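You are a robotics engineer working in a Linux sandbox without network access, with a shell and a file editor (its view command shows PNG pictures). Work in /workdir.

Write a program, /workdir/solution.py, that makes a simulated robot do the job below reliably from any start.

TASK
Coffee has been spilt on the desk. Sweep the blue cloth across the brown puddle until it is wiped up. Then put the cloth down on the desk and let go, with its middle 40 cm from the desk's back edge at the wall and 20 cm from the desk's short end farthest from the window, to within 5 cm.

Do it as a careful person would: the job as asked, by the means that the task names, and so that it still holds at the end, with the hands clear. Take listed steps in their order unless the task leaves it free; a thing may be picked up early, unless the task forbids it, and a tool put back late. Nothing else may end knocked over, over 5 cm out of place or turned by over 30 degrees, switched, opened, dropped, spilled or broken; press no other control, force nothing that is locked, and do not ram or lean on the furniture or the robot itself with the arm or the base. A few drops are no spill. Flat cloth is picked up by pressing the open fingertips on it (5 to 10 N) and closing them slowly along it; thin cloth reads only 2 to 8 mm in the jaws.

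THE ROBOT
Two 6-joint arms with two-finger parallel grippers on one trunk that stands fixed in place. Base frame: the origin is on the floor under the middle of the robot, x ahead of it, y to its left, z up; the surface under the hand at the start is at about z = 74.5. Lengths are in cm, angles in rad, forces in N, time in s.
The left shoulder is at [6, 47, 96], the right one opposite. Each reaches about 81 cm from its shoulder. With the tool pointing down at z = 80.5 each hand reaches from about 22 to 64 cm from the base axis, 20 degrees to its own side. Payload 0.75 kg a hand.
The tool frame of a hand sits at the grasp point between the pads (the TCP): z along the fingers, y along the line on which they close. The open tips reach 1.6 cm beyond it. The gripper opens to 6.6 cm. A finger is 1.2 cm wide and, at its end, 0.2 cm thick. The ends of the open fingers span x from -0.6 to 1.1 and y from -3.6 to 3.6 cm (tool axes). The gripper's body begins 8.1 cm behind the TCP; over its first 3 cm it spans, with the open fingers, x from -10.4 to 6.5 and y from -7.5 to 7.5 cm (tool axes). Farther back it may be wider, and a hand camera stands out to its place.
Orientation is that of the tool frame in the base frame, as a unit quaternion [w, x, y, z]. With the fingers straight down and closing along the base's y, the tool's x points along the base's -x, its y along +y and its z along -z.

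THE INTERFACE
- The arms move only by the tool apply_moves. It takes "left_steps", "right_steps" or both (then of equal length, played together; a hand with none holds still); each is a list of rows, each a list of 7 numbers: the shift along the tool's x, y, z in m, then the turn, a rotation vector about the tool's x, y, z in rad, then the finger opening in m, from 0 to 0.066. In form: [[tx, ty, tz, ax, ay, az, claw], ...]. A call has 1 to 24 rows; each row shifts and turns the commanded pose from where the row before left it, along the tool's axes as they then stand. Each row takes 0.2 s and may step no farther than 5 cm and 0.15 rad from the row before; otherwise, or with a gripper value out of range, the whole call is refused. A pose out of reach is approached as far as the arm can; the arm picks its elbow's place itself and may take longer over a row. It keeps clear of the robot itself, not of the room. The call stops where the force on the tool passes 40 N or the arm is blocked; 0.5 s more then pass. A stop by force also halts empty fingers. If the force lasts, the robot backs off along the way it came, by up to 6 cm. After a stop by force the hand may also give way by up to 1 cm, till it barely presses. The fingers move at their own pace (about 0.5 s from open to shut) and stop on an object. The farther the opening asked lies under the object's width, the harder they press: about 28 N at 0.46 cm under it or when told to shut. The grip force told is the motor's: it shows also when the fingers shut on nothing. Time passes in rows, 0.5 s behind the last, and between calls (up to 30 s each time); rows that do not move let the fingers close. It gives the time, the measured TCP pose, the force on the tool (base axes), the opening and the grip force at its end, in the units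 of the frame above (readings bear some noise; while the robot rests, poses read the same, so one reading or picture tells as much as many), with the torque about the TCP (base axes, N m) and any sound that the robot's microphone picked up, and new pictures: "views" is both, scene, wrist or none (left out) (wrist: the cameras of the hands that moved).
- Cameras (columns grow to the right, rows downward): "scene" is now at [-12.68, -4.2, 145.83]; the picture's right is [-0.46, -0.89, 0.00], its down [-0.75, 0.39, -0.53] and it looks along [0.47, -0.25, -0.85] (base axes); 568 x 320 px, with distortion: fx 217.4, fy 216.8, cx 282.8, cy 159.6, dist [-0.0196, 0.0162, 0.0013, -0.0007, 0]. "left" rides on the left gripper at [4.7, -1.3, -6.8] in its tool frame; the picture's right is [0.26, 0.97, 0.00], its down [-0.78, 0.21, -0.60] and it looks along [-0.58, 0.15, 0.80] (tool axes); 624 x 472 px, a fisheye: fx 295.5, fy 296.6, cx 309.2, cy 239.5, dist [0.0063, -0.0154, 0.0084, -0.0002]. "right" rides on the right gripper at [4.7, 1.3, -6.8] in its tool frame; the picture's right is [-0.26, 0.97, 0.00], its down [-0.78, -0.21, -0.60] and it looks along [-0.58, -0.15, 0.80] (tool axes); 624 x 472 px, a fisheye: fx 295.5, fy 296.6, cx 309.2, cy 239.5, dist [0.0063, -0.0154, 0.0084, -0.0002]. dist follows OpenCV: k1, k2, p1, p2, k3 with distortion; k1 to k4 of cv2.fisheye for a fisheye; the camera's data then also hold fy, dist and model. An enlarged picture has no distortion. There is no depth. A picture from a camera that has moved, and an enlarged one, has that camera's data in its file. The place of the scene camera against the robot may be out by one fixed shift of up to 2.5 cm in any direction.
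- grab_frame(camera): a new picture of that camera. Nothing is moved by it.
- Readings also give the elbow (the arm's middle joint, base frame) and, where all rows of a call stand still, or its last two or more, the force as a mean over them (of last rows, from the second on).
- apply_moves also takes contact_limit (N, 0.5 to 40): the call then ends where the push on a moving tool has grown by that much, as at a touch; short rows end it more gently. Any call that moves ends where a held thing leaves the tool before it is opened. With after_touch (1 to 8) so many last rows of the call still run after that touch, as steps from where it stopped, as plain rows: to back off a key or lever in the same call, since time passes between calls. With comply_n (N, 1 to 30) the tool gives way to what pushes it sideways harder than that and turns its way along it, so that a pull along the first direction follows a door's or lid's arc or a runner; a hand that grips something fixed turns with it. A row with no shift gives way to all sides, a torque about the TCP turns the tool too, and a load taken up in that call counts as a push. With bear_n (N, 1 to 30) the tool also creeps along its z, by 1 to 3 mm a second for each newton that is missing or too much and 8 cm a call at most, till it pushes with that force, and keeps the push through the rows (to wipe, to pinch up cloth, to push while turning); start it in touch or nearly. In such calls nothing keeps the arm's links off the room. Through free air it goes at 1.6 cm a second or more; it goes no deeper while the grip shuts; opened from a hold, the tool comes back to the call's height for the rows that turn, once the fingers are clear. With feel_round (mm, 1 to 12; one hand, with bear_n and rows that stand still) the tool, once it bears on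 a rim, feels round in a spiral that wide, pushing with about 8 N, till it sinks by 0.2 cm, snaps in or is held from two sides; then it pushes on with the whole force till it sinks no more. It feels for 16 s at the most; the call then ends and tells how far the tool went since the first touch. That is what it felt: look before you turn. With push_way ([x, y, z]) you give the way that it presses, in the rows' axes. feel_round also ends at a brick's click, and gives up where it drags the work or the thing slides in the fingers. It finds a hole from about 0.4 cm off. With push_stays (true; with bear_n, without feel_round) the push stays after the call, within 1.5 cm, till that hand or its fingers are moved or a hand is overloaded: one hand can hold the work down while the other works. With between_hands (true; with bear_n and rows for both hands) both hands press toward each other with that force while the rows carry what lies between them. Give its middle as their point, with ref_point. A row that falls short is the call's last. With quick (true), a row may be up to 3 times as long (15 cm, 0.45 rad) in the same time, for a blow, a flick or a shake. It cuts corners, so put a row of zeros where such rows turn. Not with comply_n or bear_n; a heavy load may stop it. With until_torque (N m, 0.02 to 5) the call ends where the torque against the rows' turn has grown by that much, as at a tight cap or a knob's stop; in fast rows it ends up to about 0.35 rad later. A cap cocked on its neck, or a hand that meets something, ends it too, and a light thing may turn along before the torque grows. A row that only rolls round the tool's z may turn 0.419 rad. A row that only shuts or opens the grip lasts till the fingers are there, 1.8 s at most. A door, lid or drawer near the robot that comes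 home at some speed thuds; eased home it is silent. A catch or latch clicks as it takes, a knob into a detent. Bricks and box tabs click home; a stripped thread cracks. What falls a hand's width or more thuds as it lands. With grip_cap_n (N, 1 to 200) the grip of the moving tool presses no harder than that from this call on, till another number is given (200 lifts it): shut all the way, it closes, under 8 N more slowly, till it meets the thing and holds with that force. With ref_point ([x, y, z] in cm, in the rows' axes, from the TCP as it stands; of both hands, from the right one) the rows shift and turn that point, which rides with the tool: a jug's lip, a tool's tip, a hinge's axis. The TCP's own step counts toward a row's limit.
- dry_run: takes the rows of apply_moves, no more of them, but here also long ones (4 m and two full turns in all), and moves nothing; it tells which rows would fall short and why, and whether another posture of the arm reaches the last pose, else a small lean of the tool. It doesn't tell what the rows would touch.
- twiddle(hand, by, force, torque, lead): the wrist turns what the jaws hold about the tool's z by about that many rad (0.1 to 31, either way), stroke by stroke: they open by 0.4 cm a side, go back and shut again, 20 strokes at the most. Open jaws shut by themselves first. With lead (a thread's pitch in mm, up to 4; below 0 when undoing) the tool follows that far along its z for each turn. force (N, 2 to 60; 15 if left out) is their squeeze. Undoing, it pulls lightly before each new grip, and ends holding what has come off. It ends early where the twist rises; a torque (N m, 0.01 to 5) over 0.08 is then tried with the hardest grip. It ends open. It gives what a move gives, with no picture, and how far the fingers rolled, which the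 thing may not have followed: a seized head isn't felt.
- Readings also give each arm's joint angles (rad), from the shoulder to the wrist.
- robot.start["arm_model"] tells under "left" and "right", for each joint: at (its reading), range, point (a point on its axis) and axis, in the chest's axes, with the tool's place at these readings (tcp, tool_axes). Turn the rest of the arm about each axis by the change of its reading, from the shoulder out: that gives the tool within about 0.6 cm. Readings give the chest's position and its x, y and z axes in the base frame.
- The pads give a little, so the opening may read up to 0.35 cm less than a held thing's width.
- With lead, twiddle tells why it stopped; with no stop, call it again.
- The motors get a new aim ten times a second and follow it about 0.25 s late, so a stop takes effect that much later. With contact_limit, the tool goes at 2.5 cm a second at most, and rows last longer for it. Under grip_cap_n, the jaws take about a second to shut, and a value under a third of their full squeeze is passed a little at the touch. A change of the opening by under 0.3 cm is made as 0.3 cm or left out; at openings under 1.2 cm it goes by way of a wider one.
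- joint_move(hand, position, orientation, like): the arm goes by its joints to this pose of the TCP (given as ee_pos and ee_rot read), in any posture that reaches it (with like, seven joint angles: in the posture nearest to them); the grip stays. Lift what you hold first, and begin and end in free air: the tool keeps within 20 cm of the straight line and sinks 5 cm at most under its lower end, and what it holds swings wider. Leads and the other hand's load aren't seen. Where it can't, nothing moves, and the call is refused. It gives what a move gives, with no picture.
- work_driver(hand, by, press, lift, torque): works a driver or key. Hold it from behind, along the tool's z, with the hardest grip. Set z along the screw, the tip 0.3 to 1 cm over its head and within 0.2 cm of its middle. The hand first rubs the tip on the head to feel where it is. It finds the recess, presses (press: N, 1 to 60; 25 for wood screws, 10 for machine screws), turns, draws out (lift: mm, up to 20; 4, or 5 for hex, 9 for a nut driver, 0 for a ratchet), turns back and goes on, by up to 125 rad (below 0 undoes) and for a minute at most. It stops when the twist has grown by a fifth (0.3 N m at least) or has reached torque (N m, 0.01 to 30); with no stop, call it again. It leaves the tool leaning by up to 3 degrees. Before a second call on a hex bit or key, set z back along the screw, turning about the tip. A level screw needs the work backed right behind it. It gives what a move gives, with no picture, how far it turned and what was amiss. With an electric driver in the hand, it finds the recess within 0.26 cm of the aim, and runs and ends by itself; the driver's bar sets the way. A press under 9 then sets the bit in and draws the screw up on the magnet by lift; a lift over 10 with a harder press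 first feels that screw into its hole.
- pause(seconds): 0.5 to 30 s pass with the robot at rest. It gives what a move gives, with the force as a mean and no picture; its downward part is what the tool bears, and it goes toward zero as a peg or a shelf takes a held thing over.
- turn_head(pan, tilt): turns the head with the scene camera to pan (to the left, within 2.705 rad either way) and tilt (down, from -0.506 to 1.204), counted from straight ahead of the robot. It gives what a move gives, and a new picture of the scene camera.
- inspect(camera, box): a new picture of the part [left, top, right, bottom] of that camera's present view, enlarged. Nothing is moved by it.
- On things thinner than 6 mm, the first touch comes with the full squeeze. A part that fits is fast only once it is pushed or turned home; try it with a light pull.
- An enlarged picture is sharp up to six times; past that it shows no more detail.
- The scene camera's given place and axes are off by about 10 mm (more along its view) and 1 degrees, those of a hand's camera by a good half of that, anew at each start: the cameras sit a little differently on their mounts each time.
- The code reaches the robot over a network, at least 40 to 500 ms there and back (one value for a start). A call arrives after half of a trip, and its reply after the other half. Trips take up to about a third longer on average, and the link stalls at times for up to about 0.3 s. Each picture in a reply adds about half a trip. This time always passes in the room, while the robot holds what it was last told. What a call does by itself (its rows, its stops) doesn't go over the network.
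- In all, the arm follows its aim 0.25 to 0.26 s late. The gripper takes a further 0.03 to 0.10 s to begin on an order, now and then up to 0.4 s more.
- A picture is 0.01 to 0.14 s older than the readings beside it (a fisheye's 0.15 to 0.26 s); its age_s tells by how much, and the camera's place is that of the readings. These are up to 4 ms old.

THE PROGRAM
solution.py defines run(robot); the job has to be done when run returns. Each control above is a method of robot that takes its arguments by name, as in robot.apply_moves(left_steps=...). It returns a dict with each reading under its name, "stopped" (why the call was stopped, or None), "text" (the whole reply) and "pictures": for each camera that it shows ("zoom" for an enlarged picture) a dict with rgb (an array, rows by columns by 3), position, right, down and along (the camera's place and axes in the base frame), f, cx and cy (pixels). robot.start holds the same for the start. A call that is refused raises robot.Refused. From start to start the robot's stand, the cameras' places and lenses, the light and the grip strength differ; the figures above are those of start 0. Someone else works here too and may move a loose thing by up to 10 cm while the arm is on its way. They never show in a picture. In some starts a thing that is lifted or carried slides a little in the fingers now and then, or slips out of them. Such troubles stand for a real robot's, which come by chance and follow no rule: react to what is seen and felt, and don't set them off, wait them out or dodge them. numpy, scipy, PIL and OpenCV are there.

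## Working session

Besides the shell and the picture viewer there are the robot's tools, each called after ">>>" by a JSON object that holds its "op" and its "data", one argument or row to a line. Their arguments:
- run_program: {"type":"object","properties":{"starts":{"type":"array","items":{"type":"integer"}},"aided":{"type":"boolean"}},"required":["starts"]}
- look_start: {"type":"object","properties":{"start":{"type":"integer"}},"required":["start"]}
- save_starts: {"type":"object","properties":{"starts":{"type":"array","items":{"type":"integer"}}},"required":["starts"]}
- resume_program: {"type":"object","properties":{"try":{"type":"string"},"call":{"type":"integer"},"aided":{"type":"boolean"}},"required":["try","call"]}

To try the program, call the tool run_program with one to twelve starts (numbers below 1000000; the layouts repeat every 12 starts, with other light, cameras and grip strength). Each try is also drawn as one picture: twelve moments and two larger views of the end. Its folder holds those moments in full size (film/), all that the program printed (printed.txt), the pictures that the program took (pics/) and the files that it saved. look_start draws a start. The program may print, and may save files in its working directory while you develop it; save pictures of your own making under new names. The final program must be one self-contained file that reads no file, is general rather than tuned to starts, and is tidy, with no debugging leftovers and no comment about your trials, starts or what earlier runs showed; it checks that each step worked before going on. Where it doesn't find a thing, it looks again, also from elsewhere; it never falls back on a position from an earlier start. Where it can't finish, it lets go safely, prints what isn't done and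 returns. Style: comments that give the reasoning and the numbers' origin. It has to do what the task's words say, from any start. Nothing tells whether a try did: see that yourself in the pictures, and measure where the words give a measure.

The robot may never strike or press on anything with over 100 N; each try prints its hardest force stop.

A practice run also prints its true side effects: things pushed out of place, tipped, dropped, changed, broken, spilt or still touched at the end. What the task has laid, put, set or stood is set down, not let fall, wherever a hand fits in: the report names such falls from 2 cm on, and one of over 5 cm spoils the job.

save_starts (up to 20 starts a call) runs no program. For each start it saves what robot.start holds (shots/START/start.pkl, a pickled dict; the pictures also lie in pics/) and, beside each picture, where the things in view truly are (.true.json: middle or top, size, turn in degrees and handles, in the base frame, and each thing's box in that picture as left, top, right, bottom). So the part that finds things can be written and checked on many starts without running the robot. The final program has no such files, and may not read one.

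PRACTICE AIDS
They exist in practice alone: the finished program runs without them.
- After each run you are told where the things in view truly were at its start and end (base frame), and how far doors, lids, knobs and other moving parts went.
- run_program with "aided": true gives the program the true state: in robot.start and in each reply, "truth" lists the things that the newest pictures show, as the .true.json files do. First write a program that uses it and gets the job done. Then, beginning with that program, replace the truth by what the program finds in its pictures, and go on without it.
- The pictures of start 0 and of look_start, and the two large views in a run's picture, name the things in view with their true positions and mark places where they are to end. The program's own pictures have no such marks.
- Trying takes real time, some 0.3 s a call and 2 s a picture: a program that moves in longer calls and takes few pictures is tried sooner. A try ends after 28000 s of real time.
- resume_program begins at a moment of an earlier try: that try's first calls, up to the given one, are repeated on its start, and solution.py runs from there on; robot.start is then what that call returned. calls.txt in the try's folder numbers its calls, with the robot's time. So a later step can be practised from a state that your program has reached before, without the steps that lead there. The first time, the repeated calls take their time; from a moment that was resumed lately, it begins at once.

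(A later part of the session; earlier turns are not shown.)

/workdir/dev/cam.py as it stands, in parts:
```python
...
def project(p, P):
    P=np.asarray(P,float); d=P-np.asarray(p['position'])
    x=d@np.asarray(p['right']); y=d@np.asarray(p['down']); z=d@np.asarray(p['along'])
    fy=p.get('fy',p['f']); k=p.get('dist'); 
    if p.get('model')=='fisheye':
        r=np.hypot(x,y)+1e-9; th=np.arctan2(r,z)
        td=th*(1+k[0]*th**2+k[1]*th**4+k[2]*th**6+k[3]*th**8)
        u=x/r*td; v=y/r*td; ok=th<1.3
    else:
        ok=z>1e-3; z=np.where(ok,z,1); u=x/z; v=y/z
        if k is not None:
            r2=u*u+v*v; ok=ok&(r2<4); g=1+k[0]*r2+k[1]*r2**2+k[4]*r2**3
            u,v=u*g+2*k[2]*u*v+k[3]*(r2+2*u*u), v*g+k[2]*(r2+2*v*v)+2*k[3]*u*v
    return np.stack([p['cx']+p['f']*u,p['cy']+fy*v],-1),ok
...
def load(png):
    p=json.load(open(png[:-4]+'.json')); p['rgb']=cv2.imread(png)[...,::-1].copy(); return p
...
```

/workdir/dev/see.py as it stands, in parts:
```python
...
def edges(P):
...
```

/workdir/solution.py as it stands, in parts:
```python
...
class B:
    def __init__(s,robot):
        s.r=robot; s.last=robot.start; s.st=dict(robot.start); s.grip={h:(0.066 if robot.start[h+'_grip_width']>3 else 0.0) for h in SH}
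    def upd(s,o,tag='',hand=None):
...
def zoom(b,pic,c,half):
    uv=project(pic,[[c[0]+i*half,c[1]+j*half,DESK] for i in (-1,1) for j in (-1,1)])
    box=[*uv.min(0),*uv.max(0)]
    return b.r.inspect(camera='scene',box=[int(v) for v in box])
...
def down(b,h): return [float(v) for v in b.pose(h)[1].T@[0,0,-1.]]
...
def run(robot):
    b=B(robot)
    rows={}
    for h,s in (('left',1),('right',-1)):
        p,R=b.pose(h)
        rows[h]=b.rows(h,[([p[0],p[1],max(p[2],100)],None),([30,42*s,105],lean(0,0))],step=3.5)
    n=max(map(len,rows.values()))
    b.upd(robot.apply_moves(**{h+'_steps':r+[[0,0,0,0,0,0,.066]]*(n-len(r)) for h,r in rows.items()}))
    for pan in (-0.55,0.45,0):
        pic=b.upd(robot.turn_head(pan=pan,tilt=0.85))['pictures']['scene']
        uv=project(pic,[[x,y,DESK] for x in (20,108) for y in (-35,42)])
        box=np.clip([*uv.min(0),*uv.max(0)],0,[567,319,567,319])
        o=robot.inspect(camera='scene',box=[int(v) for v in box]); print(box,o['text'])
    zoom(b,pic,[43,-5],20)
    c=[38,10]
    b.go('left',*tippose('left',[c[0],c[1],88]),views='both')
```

```bash
cd /workdir; cat > dev/main.py <<'E'
"""Wipe up the coffee with the blue cloth, then lay the cloth at its place on the desk.

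The work goes in rounds. Each begins with both hands parked and a look at the desk through the
head camera, and ends with the cloth let go on the desk:
  - while coffee is seen, a hand pinches up the cloth and sweeps it to and fro across the coffee;
  - once none is seen, a hand takes the cloth to the place measured from the desk's edges.
So the next look checks every step, and a slip or a cloth that somebody moved costs one round.

Lengths are in cm, in the base frame. A hand's place is that of the middle of its fingertips.
"""
import cv2
import numpy as np
from scipy import ndimage
from scipy.optimize import least_squares
from scipy.spatial.transform import Rotation

# The task.
DESK_Z = 74.5
FROM_BACK, FROM_END, TOLERANCE = 40.0, 20.0, 5.0
WELL_PLACED = 1.5       # leaves the rest of the tolerance to the error of the measurement
MAX_ROUNDS = 14

# The robot, from its description and its arm model.
TIP = 1.6               # the fingertips lie this far beyond the TCP
HAND_LENGTH = 21.6      # from the wrist joint to the fingertips
TIP_HALF_SPAN = 3.5     # from the middle to either open fingertip
OPEN = 0.066            # m
MAX_ROWS = 24
# Upper arm and forearm span 60.6 cm. Close to that, the joints' friction reads as a force that
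# nears the 40 N stop, so the wrist stays within 57 cm and the hand leans outward for the rest.
WRIST_REACH = 57.0
# The gripper's body (6.5 cm to the side, 9.7 cm above the tips) would meet the desk at 56 degrees.
MAX_LEAN = np.radians(40)
REACH = WRIST_REACH + HAND_LENGTH * np.sin(MAX_LEAN)
TRAVEL_Z = DESK_Z + 20  # above the bottles and cartons on the desk
UP = np.array([0.0, 0.0, 1.0])

# The cloth.
PINCH_FORCE = 8.0       # N, within the 5 to 10 N that flat cloth asks for
WIPE_FORCE = 3.0        # N, enough to keep the fingertips down; it is the cloth that soaks
HELD_WIDTH = 0.07       # empty jaws read 0, jaws with cloth in them 0.2 cm or more
TRAIL = 3.0             # the middle of a drawn cloth lags about this far behind the fingers

# What the head camera maps: the desk in front of the robot, from its front edge to the wall.
MAP_LOW, MAP_HIGH = np.array([15.0, -45.0]), np.array([112.0, 48.0])
HEAD_POSES = [(0.0, 0.85), (-0.3, 0.9), (0.3, 0.8)]


class Unfinished(Exception):
    """The job can't go on."""


class Setback(Exception):
    """A step went wrong in a way that another round can mend."""


def unit(v):
    return v / max(np.linalg.norm(v), 1e-9)


def at_height(xy, z):
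    return np.array([xy[0], xy[1], z], float)


# ------------------------------------------------------------------------------------ seeing

def axes_of(pic):
    return np.stack([pic["right"], pic["down"], pic["along"]], 1).astype(float)


def project(pic, points):
    """Pixels of points, and whether the picture holds them. The head camera's distortion is
    under a pixel or two and its enlarged pictures have none, so a pinhole will do."""
    x, y, z = np.moveaxis((np.asarray(points, float) - pic["position"]) @ axes_of(pic), -1, 0)
    depth = np.maximum(z, 1.0)
    pixel = np.stack([pic["cx"] + pic["f"] * x / depth,
                      pic["cy"] + pic.get("fy", pic["f"]) * y / depth], -1)
    last = np.array(pic["rgb"].shape[1::-1]) - 1
    return pixel, (z > 1.0) & np.all((pixel >= 0) & (pixel <= last), -1)


def remount(pic, tip_over):
    """The picture with its camera tipped by two angles about its own two level axes."""
    axes = axes_of(pic)
    turn = tip_over[0] * axes[:, 0] + tip_over[1] * np.cross(UP, axes[:, 0])
    axes = Rotation.from_rotvec(turn).as_matrix() @ axes
    return dict(pic, right=axes[:, 0], down=axes[:, 1], along=axes[:, 2])


def largest(mask):
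    labels, count = ndimage.label(mask)
    return labels == 1 + np.argmax(np.bincount(labels.ravel())[1:]) if count else mask


class Plan:
    """A picture redrawn as a level plane seen from straight above, with +x up and +y left.

    Colours are told by log ratios of the channels, which shadow and exposure hardly change:
                 warm = ln(R/B)   red = ln(R/G)
      wood        0.7 to 1.1      0.3 to 0.4
      coffee        about 1.5      about 0.7
      cloth        about -0.5     about -0.3   (both go toward 0 where it is wet or stained)
      wall, robot   0 to 0.3       0 to 0.1
    """

    def __init__(self, pic, low, high, cell, z=DESK_Z):
        self.cell = cell
        self.xy = np.stack(np.meshgrid(np.arange(high[0], low[0], -cell),
                                       np.arange(high[1], low[1], -cell), indexing="ij"), -1)
        pixel, self.seen = project(pic, np.dstack([self.xy, np.full(self.xy.shape[:2], z)]))
        self.rgb = cv2.remap(np.ascontiguousarray(pic["rgb"]), pixel.astype(np.float32), None,
                             cv2.INTER_LINEAR, borderMode=cv2.BORDER_REPLICATE)
        self.log = np.log(cv2.GaussianBlur(self.rgb.astype(np.float32), (0, 0), 0.8) + 4)
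        self.warm = self.log[..., 0] - self.log[..., 2]
        self.red = self.log[..., 0] - self.log[..., 1]
        # Yellow things have warm/red over 5 and red things about 1; wood and coffee lie between.
        self.brown = (self.seen & (self.warm > 0.5)
                      & (self.warm < 4.2 * self.red) & (self.warm > 1.6 * self.red))
        self.blue = self.seen & (self.warm < -0.2)

    def area(self, mask):
        return mask.sum() * self.cell ** 2

    def cells(self, length):
        return max(1, round(length / self.cell))

    def grow(self, mask, by):
        if not mask.any():
            return mask
        return ndimage.distance_transform_edt(~mask) * self.cell <= by

    def sample(self, values, xy):
        """Values of this plan's cells at other places; 0 outside the plan."""
        index = (self.xy[0, 0] - np.asarray(xy, float)) / self.cell
        flat = ndimage.map_coordinates(values.astype(np.float32), index.reshape(-1, 2).T, order=1)
        return flat.reshape(index.shape[:-1])


def mount_error(one, other):
    """How the head camera is tipped on its mount, from two pictures at different pans.

    A degree of pitch stretches the 40 cm to the back edge by nearly 2 cm. The error turns with
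    the head, so only with the right angles do the two plans of the desk differ by a mere shift.
    """
    plans = [Plan(pic, MAP_LOW, MAP_HIGH, 0.25) for pic in (one, other)]
    greys = [plan.log.mean(-1) for plan in plans]
    a, b = (np.clip(128 + 400 * (g - cv2.GaussianBlur(g, (0, 0), 8)), 0, 255).astype(np.uint8)
            for g in greys)
    usable = ~plans[0].grow(~(plans[0].seen & plans[1].seen), 4) & plans[0].grow(plans[0].brown, 1)
    first = cv2.goodFeaturesToTrack(a, 400, 0.003, 10, mask=usable.astype(np.uint8), blockSize=9)
    if first is None:
        return None
    second, found, _ = cv2.calcOpticalFlowPyrLK(a, b, first, None, winSize=(25, 25))
    back, found_back, _ = cv2.calcOpticalFlowPyrLK(b, a, second, None, winSize=(25, 25))
    good = ((found & found_back)[:, 0] > 0) & (np.linalg.norm(back - first, axis=-1)[:, 0] < 0.5)
    if good.sum() < 60:
        return None

    def on_desk(pic, cells, tip_over):
        xy = plans[0].xy[0, 0] - plans[0].cell * cells[good, 0, ::-1]
        rays = (np.c_[xy, np.full(len(xy), DESK_Z)] - pic["position"]) @ axes_of(pic)
        rays = rays @ axes_of(remount(pic, tip_over)).T
        return pic["position"][:2] + rays[:, :2] * (DESK_Z - pic["position"][2]) / rays[:, 2:]

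    def misfit(v):
        # Things that stand up from the desk shift along y with the pan, so y counts for less.
        gap = on_desk(one, first, v[:2]) - on_desk(other, second, v[:2]) - v[2:]
        return (gap / [0.08, 0.15]).ravel()

    rough = least_squares(misfit, np.zeros(4), loss="soft_l1", x_scale=[0.01, 0.01, 1, 1]).x
    tip_over = least_squares(misfit, rough, loss="cauchy", x_scale=[0.01, 0.01, 1, 1]).x[:2]
    return tip_over if np.abs(tip_over).max() < np.radians(4) else None


def find_edge(plan, wood, axis):
    """The straight edge that bounds the wood toward +x (axis 0) or +y (axis 1), as (normal,
    offset), or None. Things in front hide parts of it, so the line with most support wins."""
    xy, seen = plan.xy, plan.seen
    if axis == 1:
        xy, seen, wood = xy.swapaxes(0, 1), seen.T, wood.T
    lines = np.flatnonzero(wood.any(0))
    outermost = wood.argmax(0)[lines]
    inside_view = (outermost > 4) & seen[np.maximum(outermost - 4, 0), lines]
    points = xy[outermost, lines][inside_view]
    if len(points) < plan.cells(25):
        return None
    along, across = points[:, 1 - axis], points[:, axis]
    best = np.zeros(len(points), bool)
    for slope in np.linspace(-0.4, 0.4, 81):
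        offsets = across - slope * along
        agree = np.abs(offsets[:, None] - offsets) < 0.4
        if agree.sum(1).max() > best.sum():
            best = agree[agree.sum(1).argmax()]
    if best.sum() < plan.cells(25):
        return None
    slope, offset = np.polyfit(along[best], across[best], 1)
    normal = np.array([1, -slope] if axis == 0 else [-slope, 1]) / np.hypot(1, slope)
    return normal, offset / np.hypot(1, slope)


class Survey:
    """The desk as one picture shows it: its edges, the goal, the cloth and the free room."""

    def __init__(self, pic):
        plan = self.plan = Plan(pic, MAP_LOW, MAP_HIGH, 0.25)
        self.goal = self.middle = None
        self.wood = largest(ndimage.binary_opening(plan.brown, iterations=2))
        # The robot faces the wall with the window to its right: the short end is the left one.
        back, end = find_edge(plan, self.wood, 0), find_edge(plan, self.wood, 1)
        if back is None or end is None or abs(back[0] @ end[0]) > 0.08:
            return
        self.goal = np.linalg.solve([back[0], end[0]], [back[1] - FROM_BACK, end[1] - FROM_END])
        self.desk = (plan.xy @ back[0] < back[1]) & (plan.xy @ end[0] < end[1])

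        # Wet parts of the cloth are grey: take all that is neither brown nor black near the blue.
        blue = ndimage.binary_opening(plan.blue, iterations=2)
        blue &= plan.grow(largest(plan.grow(blue, 2)), 0.1)
        bright = plan.log[..., 1] > np.median(plan.log[self.wood][:, 1]) - 0.85
        grey = self.desk & plan.seen & bright & (plan.warm < 0.35) & (plan.red < 0.1)
        grey = ndimage.binary_opening(grey & plan.grow(blue, 12), iterations=2)
        cloth = ndimage.binary_propagation(blue, mask=blue | grey)
        self.cloth = ndimage.binary_fill_holes(ndimage.binary_closing(cloth, iterations=3))
        if plan.area(self.cloth) < 40:
            return
        self.middle = plan.xy[self.cloth].mean(0)
        free = ndimage.binary_closing(self.wood | plan.grow(self.cloth, 1), iterations=2)
        self.room = ndimage.distance_transform_edt(free & self.desk) * plan.cell

    def room_at(self, xy):
        """Distance to the nearest thing on the desk, or to its edge."""
        return float(self.plan.sample(self.room, xy))

    def find_puddle(self):
        """Places of the largest dark brown patch that lies amid bare wood, or None."""
        plan = self.plan
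        wood_log = np.median(plan.log[self.wood], 0)
        dark = (plan.brown & (plan.log[..., 1] < wood_log[1] - 0.35)
                & (plan.red > wood_log[0] - wood_log[1] + 0.13))
        labels, count = ndimage.label(ndimage.binary_opening(dark, iterations=2))
        patches = sorted((labels == i + 1 for i in range(count)), key=np.sum, reverse=True)
        for patch in patches:
            rim = plan.grow(patch, 2) & ~plan.grow(patch, 1)
            if plan.area(patch) > 4 and (self.wood | plan.grow(self.cloth, 1))[rim].mean() > 0.9:
                return plan.xy[patch]
        return None

    def cloth_moved(self, later):
        """Whether a later plan, in which a hand may hide much, shows the cloth elsewhere."""
        plan = self.plan
        bared = later.brown & ~plan.grow(~self.cloth, 1)
        covered = later.blue & self.wood & ~plan.grow(self.cloth, 1)
        return plan.area(ndimage.binary_opening(bared | covered, iterations=2)) > 15


def find_traces(close, survey, zone):
    """Places within the zone where coffee is left, from a close plan of that part of the desk.

    The grain runs along the desk, so a median along y gives the clean wood's colour. Coffee takes
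    more of the green than of the red; a shadow takes both alike.
    """
    bare = survey.plan.sample(survey.room, close.xy) > 1.0
    bare &= survey.plan.sample(survey.plan.grow(survey.cloth, 1.5), close.xy) < 0.5
    bare &= close.seen
    near = close.grow(bare & (np.linalg.norm(close.xy - zone[0], axis=-1) < zone[1]), 0.1)
    excess = []
    for values in (-close.log[..., 1], close.red):
        values = ndimage.gaussian_filter(values, 0.2 / close.cell)
        padded = np.pad(np.where(bare, values, np.nan), ((0, 0), (close.cells(8),) * 2), constant_values=np.nan)
        windows = np.lib.stride_tricks.sliding_window_view(padded, 2 * close.cells(8) + 1, 1)[..., ::4]
        clean = np.zeros_like(values)
        clean[bare] = np.nanmedian(windows[bare | False], -1) if False else np.nanmedian(windows[bare], -1)
        excess.append(np.where(bare, values - clean, 0))
    stained = near & (excess[0] > 0.09) & (excess[1] > 0.015)
    stained = ndimage.binary_opening(stained, iterations=close.cells(0.25))
    return close.xy[stained] if close.area(stained) > 0.3 else None


class Eye:
    """The head camera, with its mount's errors taken out."""

    def __init__(self, robot):
        self.robot = robot
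        self.tip_over = np.zeros(2)
        self.shift = np.zeros(3)
        self.head = self.wide = None

    def corrected(self, pic):
        pic = remount(pic, self.tip_over)
        return dict(pic, position=np.asarray(pic["position"], float) + self.shift)

    def turn(self, head):
        if head != self.head:
            self.wide = self.robot.turn_head(pan=head[0], tilt=head[1])["pictures"]["scene"]
            self.head = head

    def picture(self, low=MAP_LOW, high=MAP_HIGH, z=DESK_Z):
        """A new, enlarged picture of a level rectangle."""
        corners = [[x, y, z] for x in (low[0], high[0]) for y in (low[1], high[1])]
        pixel, _ = project(self.corrected(self.wide), corners)
        pixel = np.clip(pixel, 0, np.array(self.wide["rgb"].shape[1::-1]) - 1)
        box = [int(v) for v in (*np.floor(pixel.min(0)), *np.ceil(pixel.max(0)))]
        return self.corrected(self.robot.inspect(camera="scene", box=box)["pictures"]["zoom"])

    def calibrate(self):
        for pans in ((-0.55, 0.45), (-0.4, 0.3)):
            pictures = []
            for pan in pans:
                self.turn((pan, HEAD_POSES[0][1]))
                pictures.append(self.picture())
            tip_over = mount_error(*pictures)
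            if tip_over is not None:
                self.tip_over = tip_over
                return
        print("The head camera's tilt could not be checked; going by its given data.")

    def survey(self):
        """Map the desk; if the edges or the cloth aren't found, look again from other sides."""
        for head in HEAD_POSES:
            self.turn(head)
            survey = Survey(self.picture())
            if survey.middle is not None:
                return survey
        raise Unfinished("the desk's edges can't be seen" if survey.goal is None
                         else "the cloth can't be seen on the desk")

    def sight(self, tip):
        """Shift the camera so that it sees shut, upright fingertips where the arm reads them."""
        low, high = tip[:2] - 10, tip[:2] + 10
        pic = self.picture(low, high, tip[2])
        plan = Plan(pic, low, high, 0.1, tip[2])
        brightness = plan.log.max(-1)
        fingers = largest(ndimage.binary_opening(brightness < np.percentile(brightness, 80) - 0.7))
        if not fingers.any():
            return False
        # Upright fingers point, in the plan, at the spot under the camera.
        points = plan.xy[fingers]
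        toward = points @ unit(pic["position"][:2] - tip[:2])
        offset = tip[:2] - points[toward > toward.max() - 0.3].mean(0)
        if np.linalg.norm(offset) > 7:      # more than the camera's stated errors add up to
            return False
        self.shift[:2] += offset
        return True


# ------------------------------------------------------------------------------------ moving

def orientation(heading, lean):
    """Tool axes for fingers that close across the heading and lean along it from straight down."""
    out = np.array([np.cos(heading), np.sin(heading), 0.0])
    y, z = np.cross(UP, out), np.sin(lean) * out - np.cos(lean) * UP
    return np.stack([np.cross(y, z), y, z], 1)


class Arm:
    def __init__(self, robot, side):
        self.robot, self.side = robot, side
        start = self.reading = robot.start
        self.shoulder = np.add(start["arm_model"][side]["point"][1], start["chest position"])[:2]
        self.grip = OPEN if self.width > 3 else 0.0
        self.parked = False

    @property
    def axes(self):
        w, x, y, z = self.reading[self.side + "_ee_rot"]
        return Rotation.from_quat([x, y, z, w]).as_matrix()

    @property
    def tip(self):
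        return np.asarray(self.reading[self.side + "_ee_pos"], float) + TIP * self.axes[:, 2]

    @property
    def width(self):
        return self.reading[self.side + "_grip_width"]

    @property
    def roll(self):
        """How far the line between the fingertips reads out of level."""
        return np.arcsin(self.axes[2, 1])

    def distance(self, xy):
        return np.linalg.norm(np.asarray(xy)[..., :2] - self.shoulder, axis=-1)

    def within_reach(self, xy):
        return self.shoulder + unit(xy - self.shoulder) * min(self.distance(xy), REACH)

    def stance(self, xy, z):
        """The pose that puts the fingertips at a place, or nearest to it, with the least lean."""
        xy = self.within_reach(np.asarray(xy, float)[:2])
        out = xy - self.shoulder
        lean = np.arcsin(max(0.0, self.distance(xy) - WRIST_REACH) / HAND_LENGTH)
        return at_height(xy, z), orientation(np.arctan2(out[1], out[0]), lean)

    def rows(self, poses, step):
        """Rows that take the fingertips in straight lines through the poses."""
        tip, axes, rows = self.tip, self.axes, []
        for next_tip, next_axes in poses:
            turn = Rotation.from_matrix(axes.T @ next_axes).as_rotvec()
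            count = int(max(np.linalg.norm(next_tip - tip) / step, np.linalg.norm(turn) / 0.1)) + 1
            shift, small_turn = (next_tip - tip) / count, Rotation.from_rotvec(turn / count)
            for _ in range(count):
                turned = axes @ small_turn.as_matrix()
                tcp_shift = shift - TIP * (turned[:, 2] - axes[:, 2])
                rows.append([*(axes.T @ tcp_shift / 100), *(turn / count), self.grip])
                axes = turned
            tip = next_tip
        return rows

    def still(self, count):
        return [[0, 0, 0, 0, 0, 0, self.grip]] * count

    def play(self, rows, force=None):
        """Run the rows, with a force bearing straight down all the while."""
        self.parked = False
        for first in range(0, len(rows), MAX_ROWS):
            call = {self.side + "_steps": np.array(rows[first:first + MAX_ROWS], float).tolist()}
            if force:
                call.update(bear_n=force, push_way=(self.axes.T @ -UP).tolist())
            self.reading = self.robot.apply_moves(**call)
            if self.reading["stopped"]:
                raise Setback(f"the {self.side} arm {self.reading['stopped']}")

    def go(self, *poses, step=3.0, force=None):
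        self.play(self.rows(poses, step), force)

    def rise(self, z):
        if self.tip[2] < z - 1:
            self.go((at_height(self.tip, z), self.axes))

    def park(self):
        """Stand high in front of the shoulder, where the arm hides nothing of the work."""
        if not self.parked:
            self.rise(TRAVEL_Z)
            spot = self.shoulder + [24, -5 * np.sign(self.shoulder[1])]
            self.go((at_height(spot, DESK_Z + 29), orientation(0, 0)), step=3.5)
            self.parked = True

    def press(self, force):
        """Bring the fingertips down on what lies under them. The arm rests up to 1 cm off its
        command, so plain rows stop short of the desk and the rest is done by feel."""
        if self.tip[2] > DESK_Z + 3:
            self.go((at_height(self.tip, DESK_Z + 2), self.axes), step=1.5)
        for _ in range(4):
            before = self.tip[2]
            self.play(self.still(5), force)
            if before - self.tip[2] < 0.1 and self.tip[2] < DESK_Z + 1.8:
                return
        raise Setback(f"the {self.side} fingertips did not come to rest on the desk")

    def rock(self, roll):
        axis = unit(np.cross(self.axes[:, 1], UP))
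        axes = Rotation.from_rotvec(axis * (roll - self.roll)).as_matrix() @ self.axes
        self.play(self.rows([(self.tip, axes)], 1.0) + self.still(3), PINCH_FORCE)

    def level(self):
        """Make both open fingertips bear. The hand truly lies some degrees from where it is read,
        and at two degrees one tip alone drags the cloth along instead of raising a fold. Rocked
        from side to side, the hand's height traces a V whose point is the true level."""
        rolls, heights = [self.roll], [self.tip[2]]
        for roll in np.radians([5, 10, -5, -10]):
            self.rock(roll)
            rolls.append(self.roll)
            heights.append(self.tip[2])
        rolls, heights = np.array(rolls), np.array(heights)

        def misfit(point):
            # The arm's other errors add a steady slope to the V, which the line takes up.
            rest = heights - TIP_HALF_SPAN * np.abs(np.sin(rolls - point))
            return np.std(rest - np.polyval(np.polyfit(rolls, rest, 1), rolls))

        level = min(np.radians(np.arange(-7.5, 7.5, 0.1)), key=misfit)
        for _ in range(3):
            self.rock(level)
            if abs(self.roll - level) < np.radians(0.3):
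                break

    def pinch(self):
        """Close the bearing fingertips slowly, 2 cm a second, so that a fold rises between them."""
        self.grip = 0.0
        widths = [*np.linspace(OPEN, 0, 17)[1:], 0, 0, 0]
        self.play([[0, 0, 0, 0, 0, 0, width] for width in widths], PINCH_FORCE)
        self.check_hold()

    def check_hold(self):
        if self.width < HELD_WIDTH:
            raise Setback(f"the {self.side} jaws hold no cloth")

    def let_go(self):
        """Open the fingers, down on the desk if they are shut, and draw them out of the fold."""
        if self.grip < OPEN:
            if self.width >= HELD_WIDTH or self.tip[2] < DESK_Z + 3:
                self.press(WIPE_FORCE)
            self.grip = OPEN
            self.play([[0, 0, 0, 0, 0, 0, width] for width in np.linspace(0.015, OPEN, 6)])
        if self.tip[2] < DESK_Z + 6:
            self.go((self.tip - 7 * self.axes[:, 2], self.axes), step=1.5)


# ------------------------------------------------------------------------------------ the job

class Job:
    def __init__(self, robot):
        self.eye = Eye(robot)
        self.arms = [Arm(robot, "left"), Arm(robot, "right")]
        self.zone = None        # middle and radius of the part of the desk that coffee may reach
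        self.wiped = self.placed = False

    def look(self):
        for arm in self.arms:
            arm.let_go()
            arm.park()
        return self.eye.survey()

    def sight_hand(self, survey):
        """Tie the camera to the arms, by showing it shut fingertips a little over the cloth."""
        arm = min(self.arms, key=lambda arm: arm.distance(survey.middle))
        spot = arm.shoulder + unit(survey.middle - arm.shoulder) * min(arm.distance(survey.middle), WRIST_REACH - 2)
        arm.grip = 0.0
        for height in (6, 9):
            arm.go((at_height(spot, TRAVEL_Z), orientation(0, 0)),
                   (at_height(spot, DESK_Z + height), orientation(0, 0)))
            if self.eye.sight(arm.tip):
                return
        print("The fingertips were not made out; going by the head camera's given place.")

    def find_coffee(self, survey):
        if self.zone is None:
            for head in HEAD_POSES:
                puddle = survey.find_puddle()
                if puddle is not None:
                    middle = puddle.mean(0)
                    self.zone = middle, np.linalg.norm(puddle - middle, axis=1).max() + 12
                    break
            else:
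                raise Unfinished("no puddle")
        low, high = self.zone[0] - self.zone[1] - 2, self.zone[0] + self.zone[1] + 2
        close = Plan(self.eye.picture(low, high), low, high, 0.125)
        puddle = survey.find_puddle()
        traces = find_traces(close, survey, self.zone)
        return puddle if puddle is not None else traces

    def grip_point(self, arm, survey):
        """The cloth's middle, or up to 4 cm nearer to the shoulder if that spares the hand a lean."""
        inset = survey.plan.sample(ndimage.distance_transform_edt(survey.cloth) * survey.plan.cell, survey.middle)
        nearer = np.clip(arm.distance(survey.middle) - WRIST_REACH, 0, np.clip(inset - 5, 0, 4))
        return survey.middle + nearer * unit(arm.shoulder - survey.middle)

    def take(self, arm, survey, spot):
        arm.go(arm.stance(spot, TRAVEL_Z), arm.stance(spot, DESK_Z + 5))
        self.expect_cloth(survey)
        arm.go(arm.stance(spot, DESK_Z + 2), step=1.5)
        arm.press(PINCH_FORCE)
        arm.level()
        self.expect_cloth(survey)
        arm.pinch()

    def expect_cloth(self, survey):
        if survey.cloth_moved(Plan(self.eye.picture(), MAP_LOW, MAP_HIGH, survey.plan.cell)):
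            raise Setback("the cloth no longer lies where it was seen")

    def strokes(self, survey, coffee):
        """Turning points of sweeps across the coffee."""
        middle = (coffee.min(0) + coffee.max(0)) / 2
        ahead = unit(middle - survey.middle)
        aside = np.array([-ahead[1], ahead[0]])
        length = np.abs((coffee - middle) @ ahead).max()
        width = np.abs((coffee - middle) @ aside).max()
        lanes = np.linspace(-1, 1, 3) * max(width - 1, 2)
        points = []
        for lane in (lanes[1], lanes[0], lanes[2], lanes[1]):
            centre = middle + lane * aside
            for way in (ahead, -ahead):
                over = 5.0
                while over > 0 and survey.room_at(centre + (length + over) * way) < 9:
                    over -= 0.5
                points.append(centre + (length + over) * way)
        return np.array(points)

    def wipe(self, survey, coffee):
        strokes = self.strokes(survey, coffee)
        able = [arm for arm in self.arms if arm.distance(self.grip_point(arm, survey)) <= REACH]
        if not able:
            raise Unfinished("the cloth lies out of reach")
        arm = min(able, key=lambda arm: max(arm.distance(strokes).max(), arm.distance(self.grip_point(arm, survey))))
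        spot = self.grip_point(arm, survey)
        print(f"Wiping with the {arm.side} hand.")
        self.take(arm, survey, spot)
        rest = self.zone[0] + 19 * unit(survey.middle - self.zone[0])
        for point in [*strokes, rest]:
            arm.go(arm.stance(point, arm.tip[2]), step=1.2, force=WIPE_FORCE)
            arm.check_hold()

    def place(self, survey):
        able = [arm for arm in self.arms if arm.distance(self.grip_point(arm, survey)) <= REACH]
        if not able:
            raise Unfinished("the cloth lies out of reach")
        arm = min(able, key=lambda arm: arm.distance(survey.goal))
        spot = self.grip_point(arm, survey)
        way = survey.goal - survey.middle
        target = spot + way + unit(way) * min(TRAIL, 0.4 * np.linalg.norm(way))
        print(f"Moving the cloth by {np.linalg.norm(way):.1f} cm with the {arm.side} hand.")
        self.take(arm, survey, spot)
        arm.go(arm.stance(spot, DESK_Z + 3.5), step=1.0)
        arm.check_hold()
        arm.go(arm.stance(target, DESK_Z + 2.5), step=1.2)
        arm.check_hold()
        arm.press(WIPE_FORCE)

    def work(self):
        for arm in self.arms:
            arm.park()
        self.eye.calibrate()
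        self.sight_hand(self.eye.survey())
        for _ in range(MAX_ROUNDS):
            try:
                survey = self.look()
                coffee = self.find_coffee(survey)
                off = np.linalg.norm(survey.goal - survey.middle)
                print("SURVEY cloth", survey.middle, "goal", survey.goal, "coffee", None if coffee is None else (len(coffee), coffee.min(0), coffee.max(0)), self.eye.shift, np.degrees(self.eye.tip_over))
                self.wiped, self.placed = coffee is None, off < TOLERANCE
                if not self.wiped:
                    self.wipe(survey, coffee)
                elif off > WELL_PLACED:
                    self.place(survey)
                else:
                    print(f"Done: no coffee is seen, and the cloth lies {off:.1f} cm from its place.")
                    return
            except Setback as setback:
                print(f"Looking again, as {setback}.")
        raise Unfinished("too many rounds")


def run(robot):
    job = Job(robot)
    try:
        job.work()
    except Unfinished as trouble:
        print("Not done:", trouble)
E
cat > dev/wrap.py <<'E'


# ---- development only: log every call
_run = run
class _Log:
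    def __init__(s, r): s._r = r
    def __getattr__(s, n):
        f = getattr(s._r, n)
        if n != 'apply_moves': return f
        def g(**k):
            o = f(**k); h = 'left' if 'left_steps' in k else 'right'
            w, x, y, z = o[h+'_ee_rot']; R = Rotation.from_quat([x, y, z, w]).as_matrix()
            t = np.array(o[h+'_ee_pos']) + 1.6*R[:, 2]
            c = [q for q in (o.get('truth') or []) if 'cloth' in q['name']]
            s._f.write(f"t={o['time_s']} {h[0]} n={len(k[h+'_steps'])} b={k.get('bear_n')} tip={t.round(2)} roll={np.degrees(np.arcsin(R[2,1])):.2f} lean={np.degrees(np.arccos(-R[2,2])):.0f} F={o[h+'_ft_force']} w={o[h+'_grip_width']} g={o[h+'_finger_force']} {o['stopped'] or ''} " + (f"C={c[0]['centre']} top={c[0]['top_z']} open={c[0]['lies_open']}" if c else '') + '\n'); s._f.flush()
            return o
        return g
def run(robot):
    np.set_printoptions(precision=2, suppress=True)
    r = _Log(robot); r._f = open('log.txt', 'w')
    _run(r)
E
cat dev/main.py dev/wrap.py > solution.py; cd dev; cat > t2.py <<'E'
from main import *
from cam import load,save
import glob
np.set_printoptions(precision=2,suppress=True)
E=[]
for s in range(12):
    pics=[load(f) for f in sorted(glob.glob(f'../runs/006_start{s}/pics/*zoom.png'))]
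    for p in pics: p['position']=np.array(p['position'])
    o=np.array([[0,0],[5,10],[5,5]][s%3])
    t=mount_error(pics[0],pics[1]); S=Survey(remount(pics[2],t)); p=S.find_puddle()
    e=S.goal-S.middle-[20.7,.2]; E.append(e)
    print(s,np.degrees(t),'cloth',S.middle-o-[35.3,4.8],'rel',e,'puddle',p.mean(0)-S.middle,len(p)/16,'room',S.room_at(p.mean(0)),S.room_at(S.goal))
print(np.mean(E,0),np.std(E,0))
E
python3 t2.py
```

```text
0 [-0.12  0.27] cloth [0.11 2.13] rel [0.06 0.18] puddle [  4.84 -17.37] 42.75 room 17.810306549072266 14.404251098632812
1 [0.19 0.33] cloth [-1.78  0.09] rel [0.35 0.14] puddle [  4.74 -17.46] 43.3125 room 17.680360794067383 14.425674438476562
2 [-0.67  0.05] cloth [-0.68  1.22] rel [0.16 0.04] puddle [  4.77 -17.45] 42.4375 room 17.8192195892334 14.346182823181152
3 [ 0.12 -0.22] cloth [ 1.95 -1.1 ] rel [1.3  0.15] puddle [  4.63 -17.79] 44.625 room 18.167177200317383 13.757316589355469
4 [ 1.42 -0.68] cloth [-2.56 -0.55] rel [0.49 0.15] puddle [  4.81 -17.52] 43.3125 room 17.732919692993164 14.203450202941895
5 [0.1  1.45] cloth [1.25 0.29] rel [-0.2  -0.43] puddle [  4.43 -17.39] 42.75 room 17.45718002319336 14.69967269897461
6 [ 0.18 -0.09] cloth [2.11 0.66] rel [1.6  0.88] puddle [  5.14 -17.78] 45.0 room 18.179838180541992 13.794407844543457
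7 [0.41 0.83] cloth [ 2.22 -0.44] rel [1.28 0.48] puddle [  4.91 -17.77] 43.75 room 18.090713500976562 13.74461555480957
8 [ 0.26 -0.41] cloth [1.19 1.63] rel [ 0.83 -0.13] puddle [  4.51 -17.73] 43.6875 room 17.95390510559082 14.161344528198242
9 [-0.8  -0.12] cloth [-0.93  1.73] rel [0.64 0.29] puddle [  4.83 -17.57] 43.3125 room 17.96861457824707 14.288374900817871
10 [ 0.7  -0.06] cloth [1.35 2.57] rel [1.12 0.33] puddle [  4.87 -17.75] 44.3125 room 17.878747940063477 13.904962539672852
11 [ 1.17 -0.53] cloth [-0.71  1.7 ] rel [0.44 0.12] puddle [  4.79 -17.51] 43.0 room 17.981468200683594 14.276342391967773
[0.67 0.18] [0.54 0.3 ]
```

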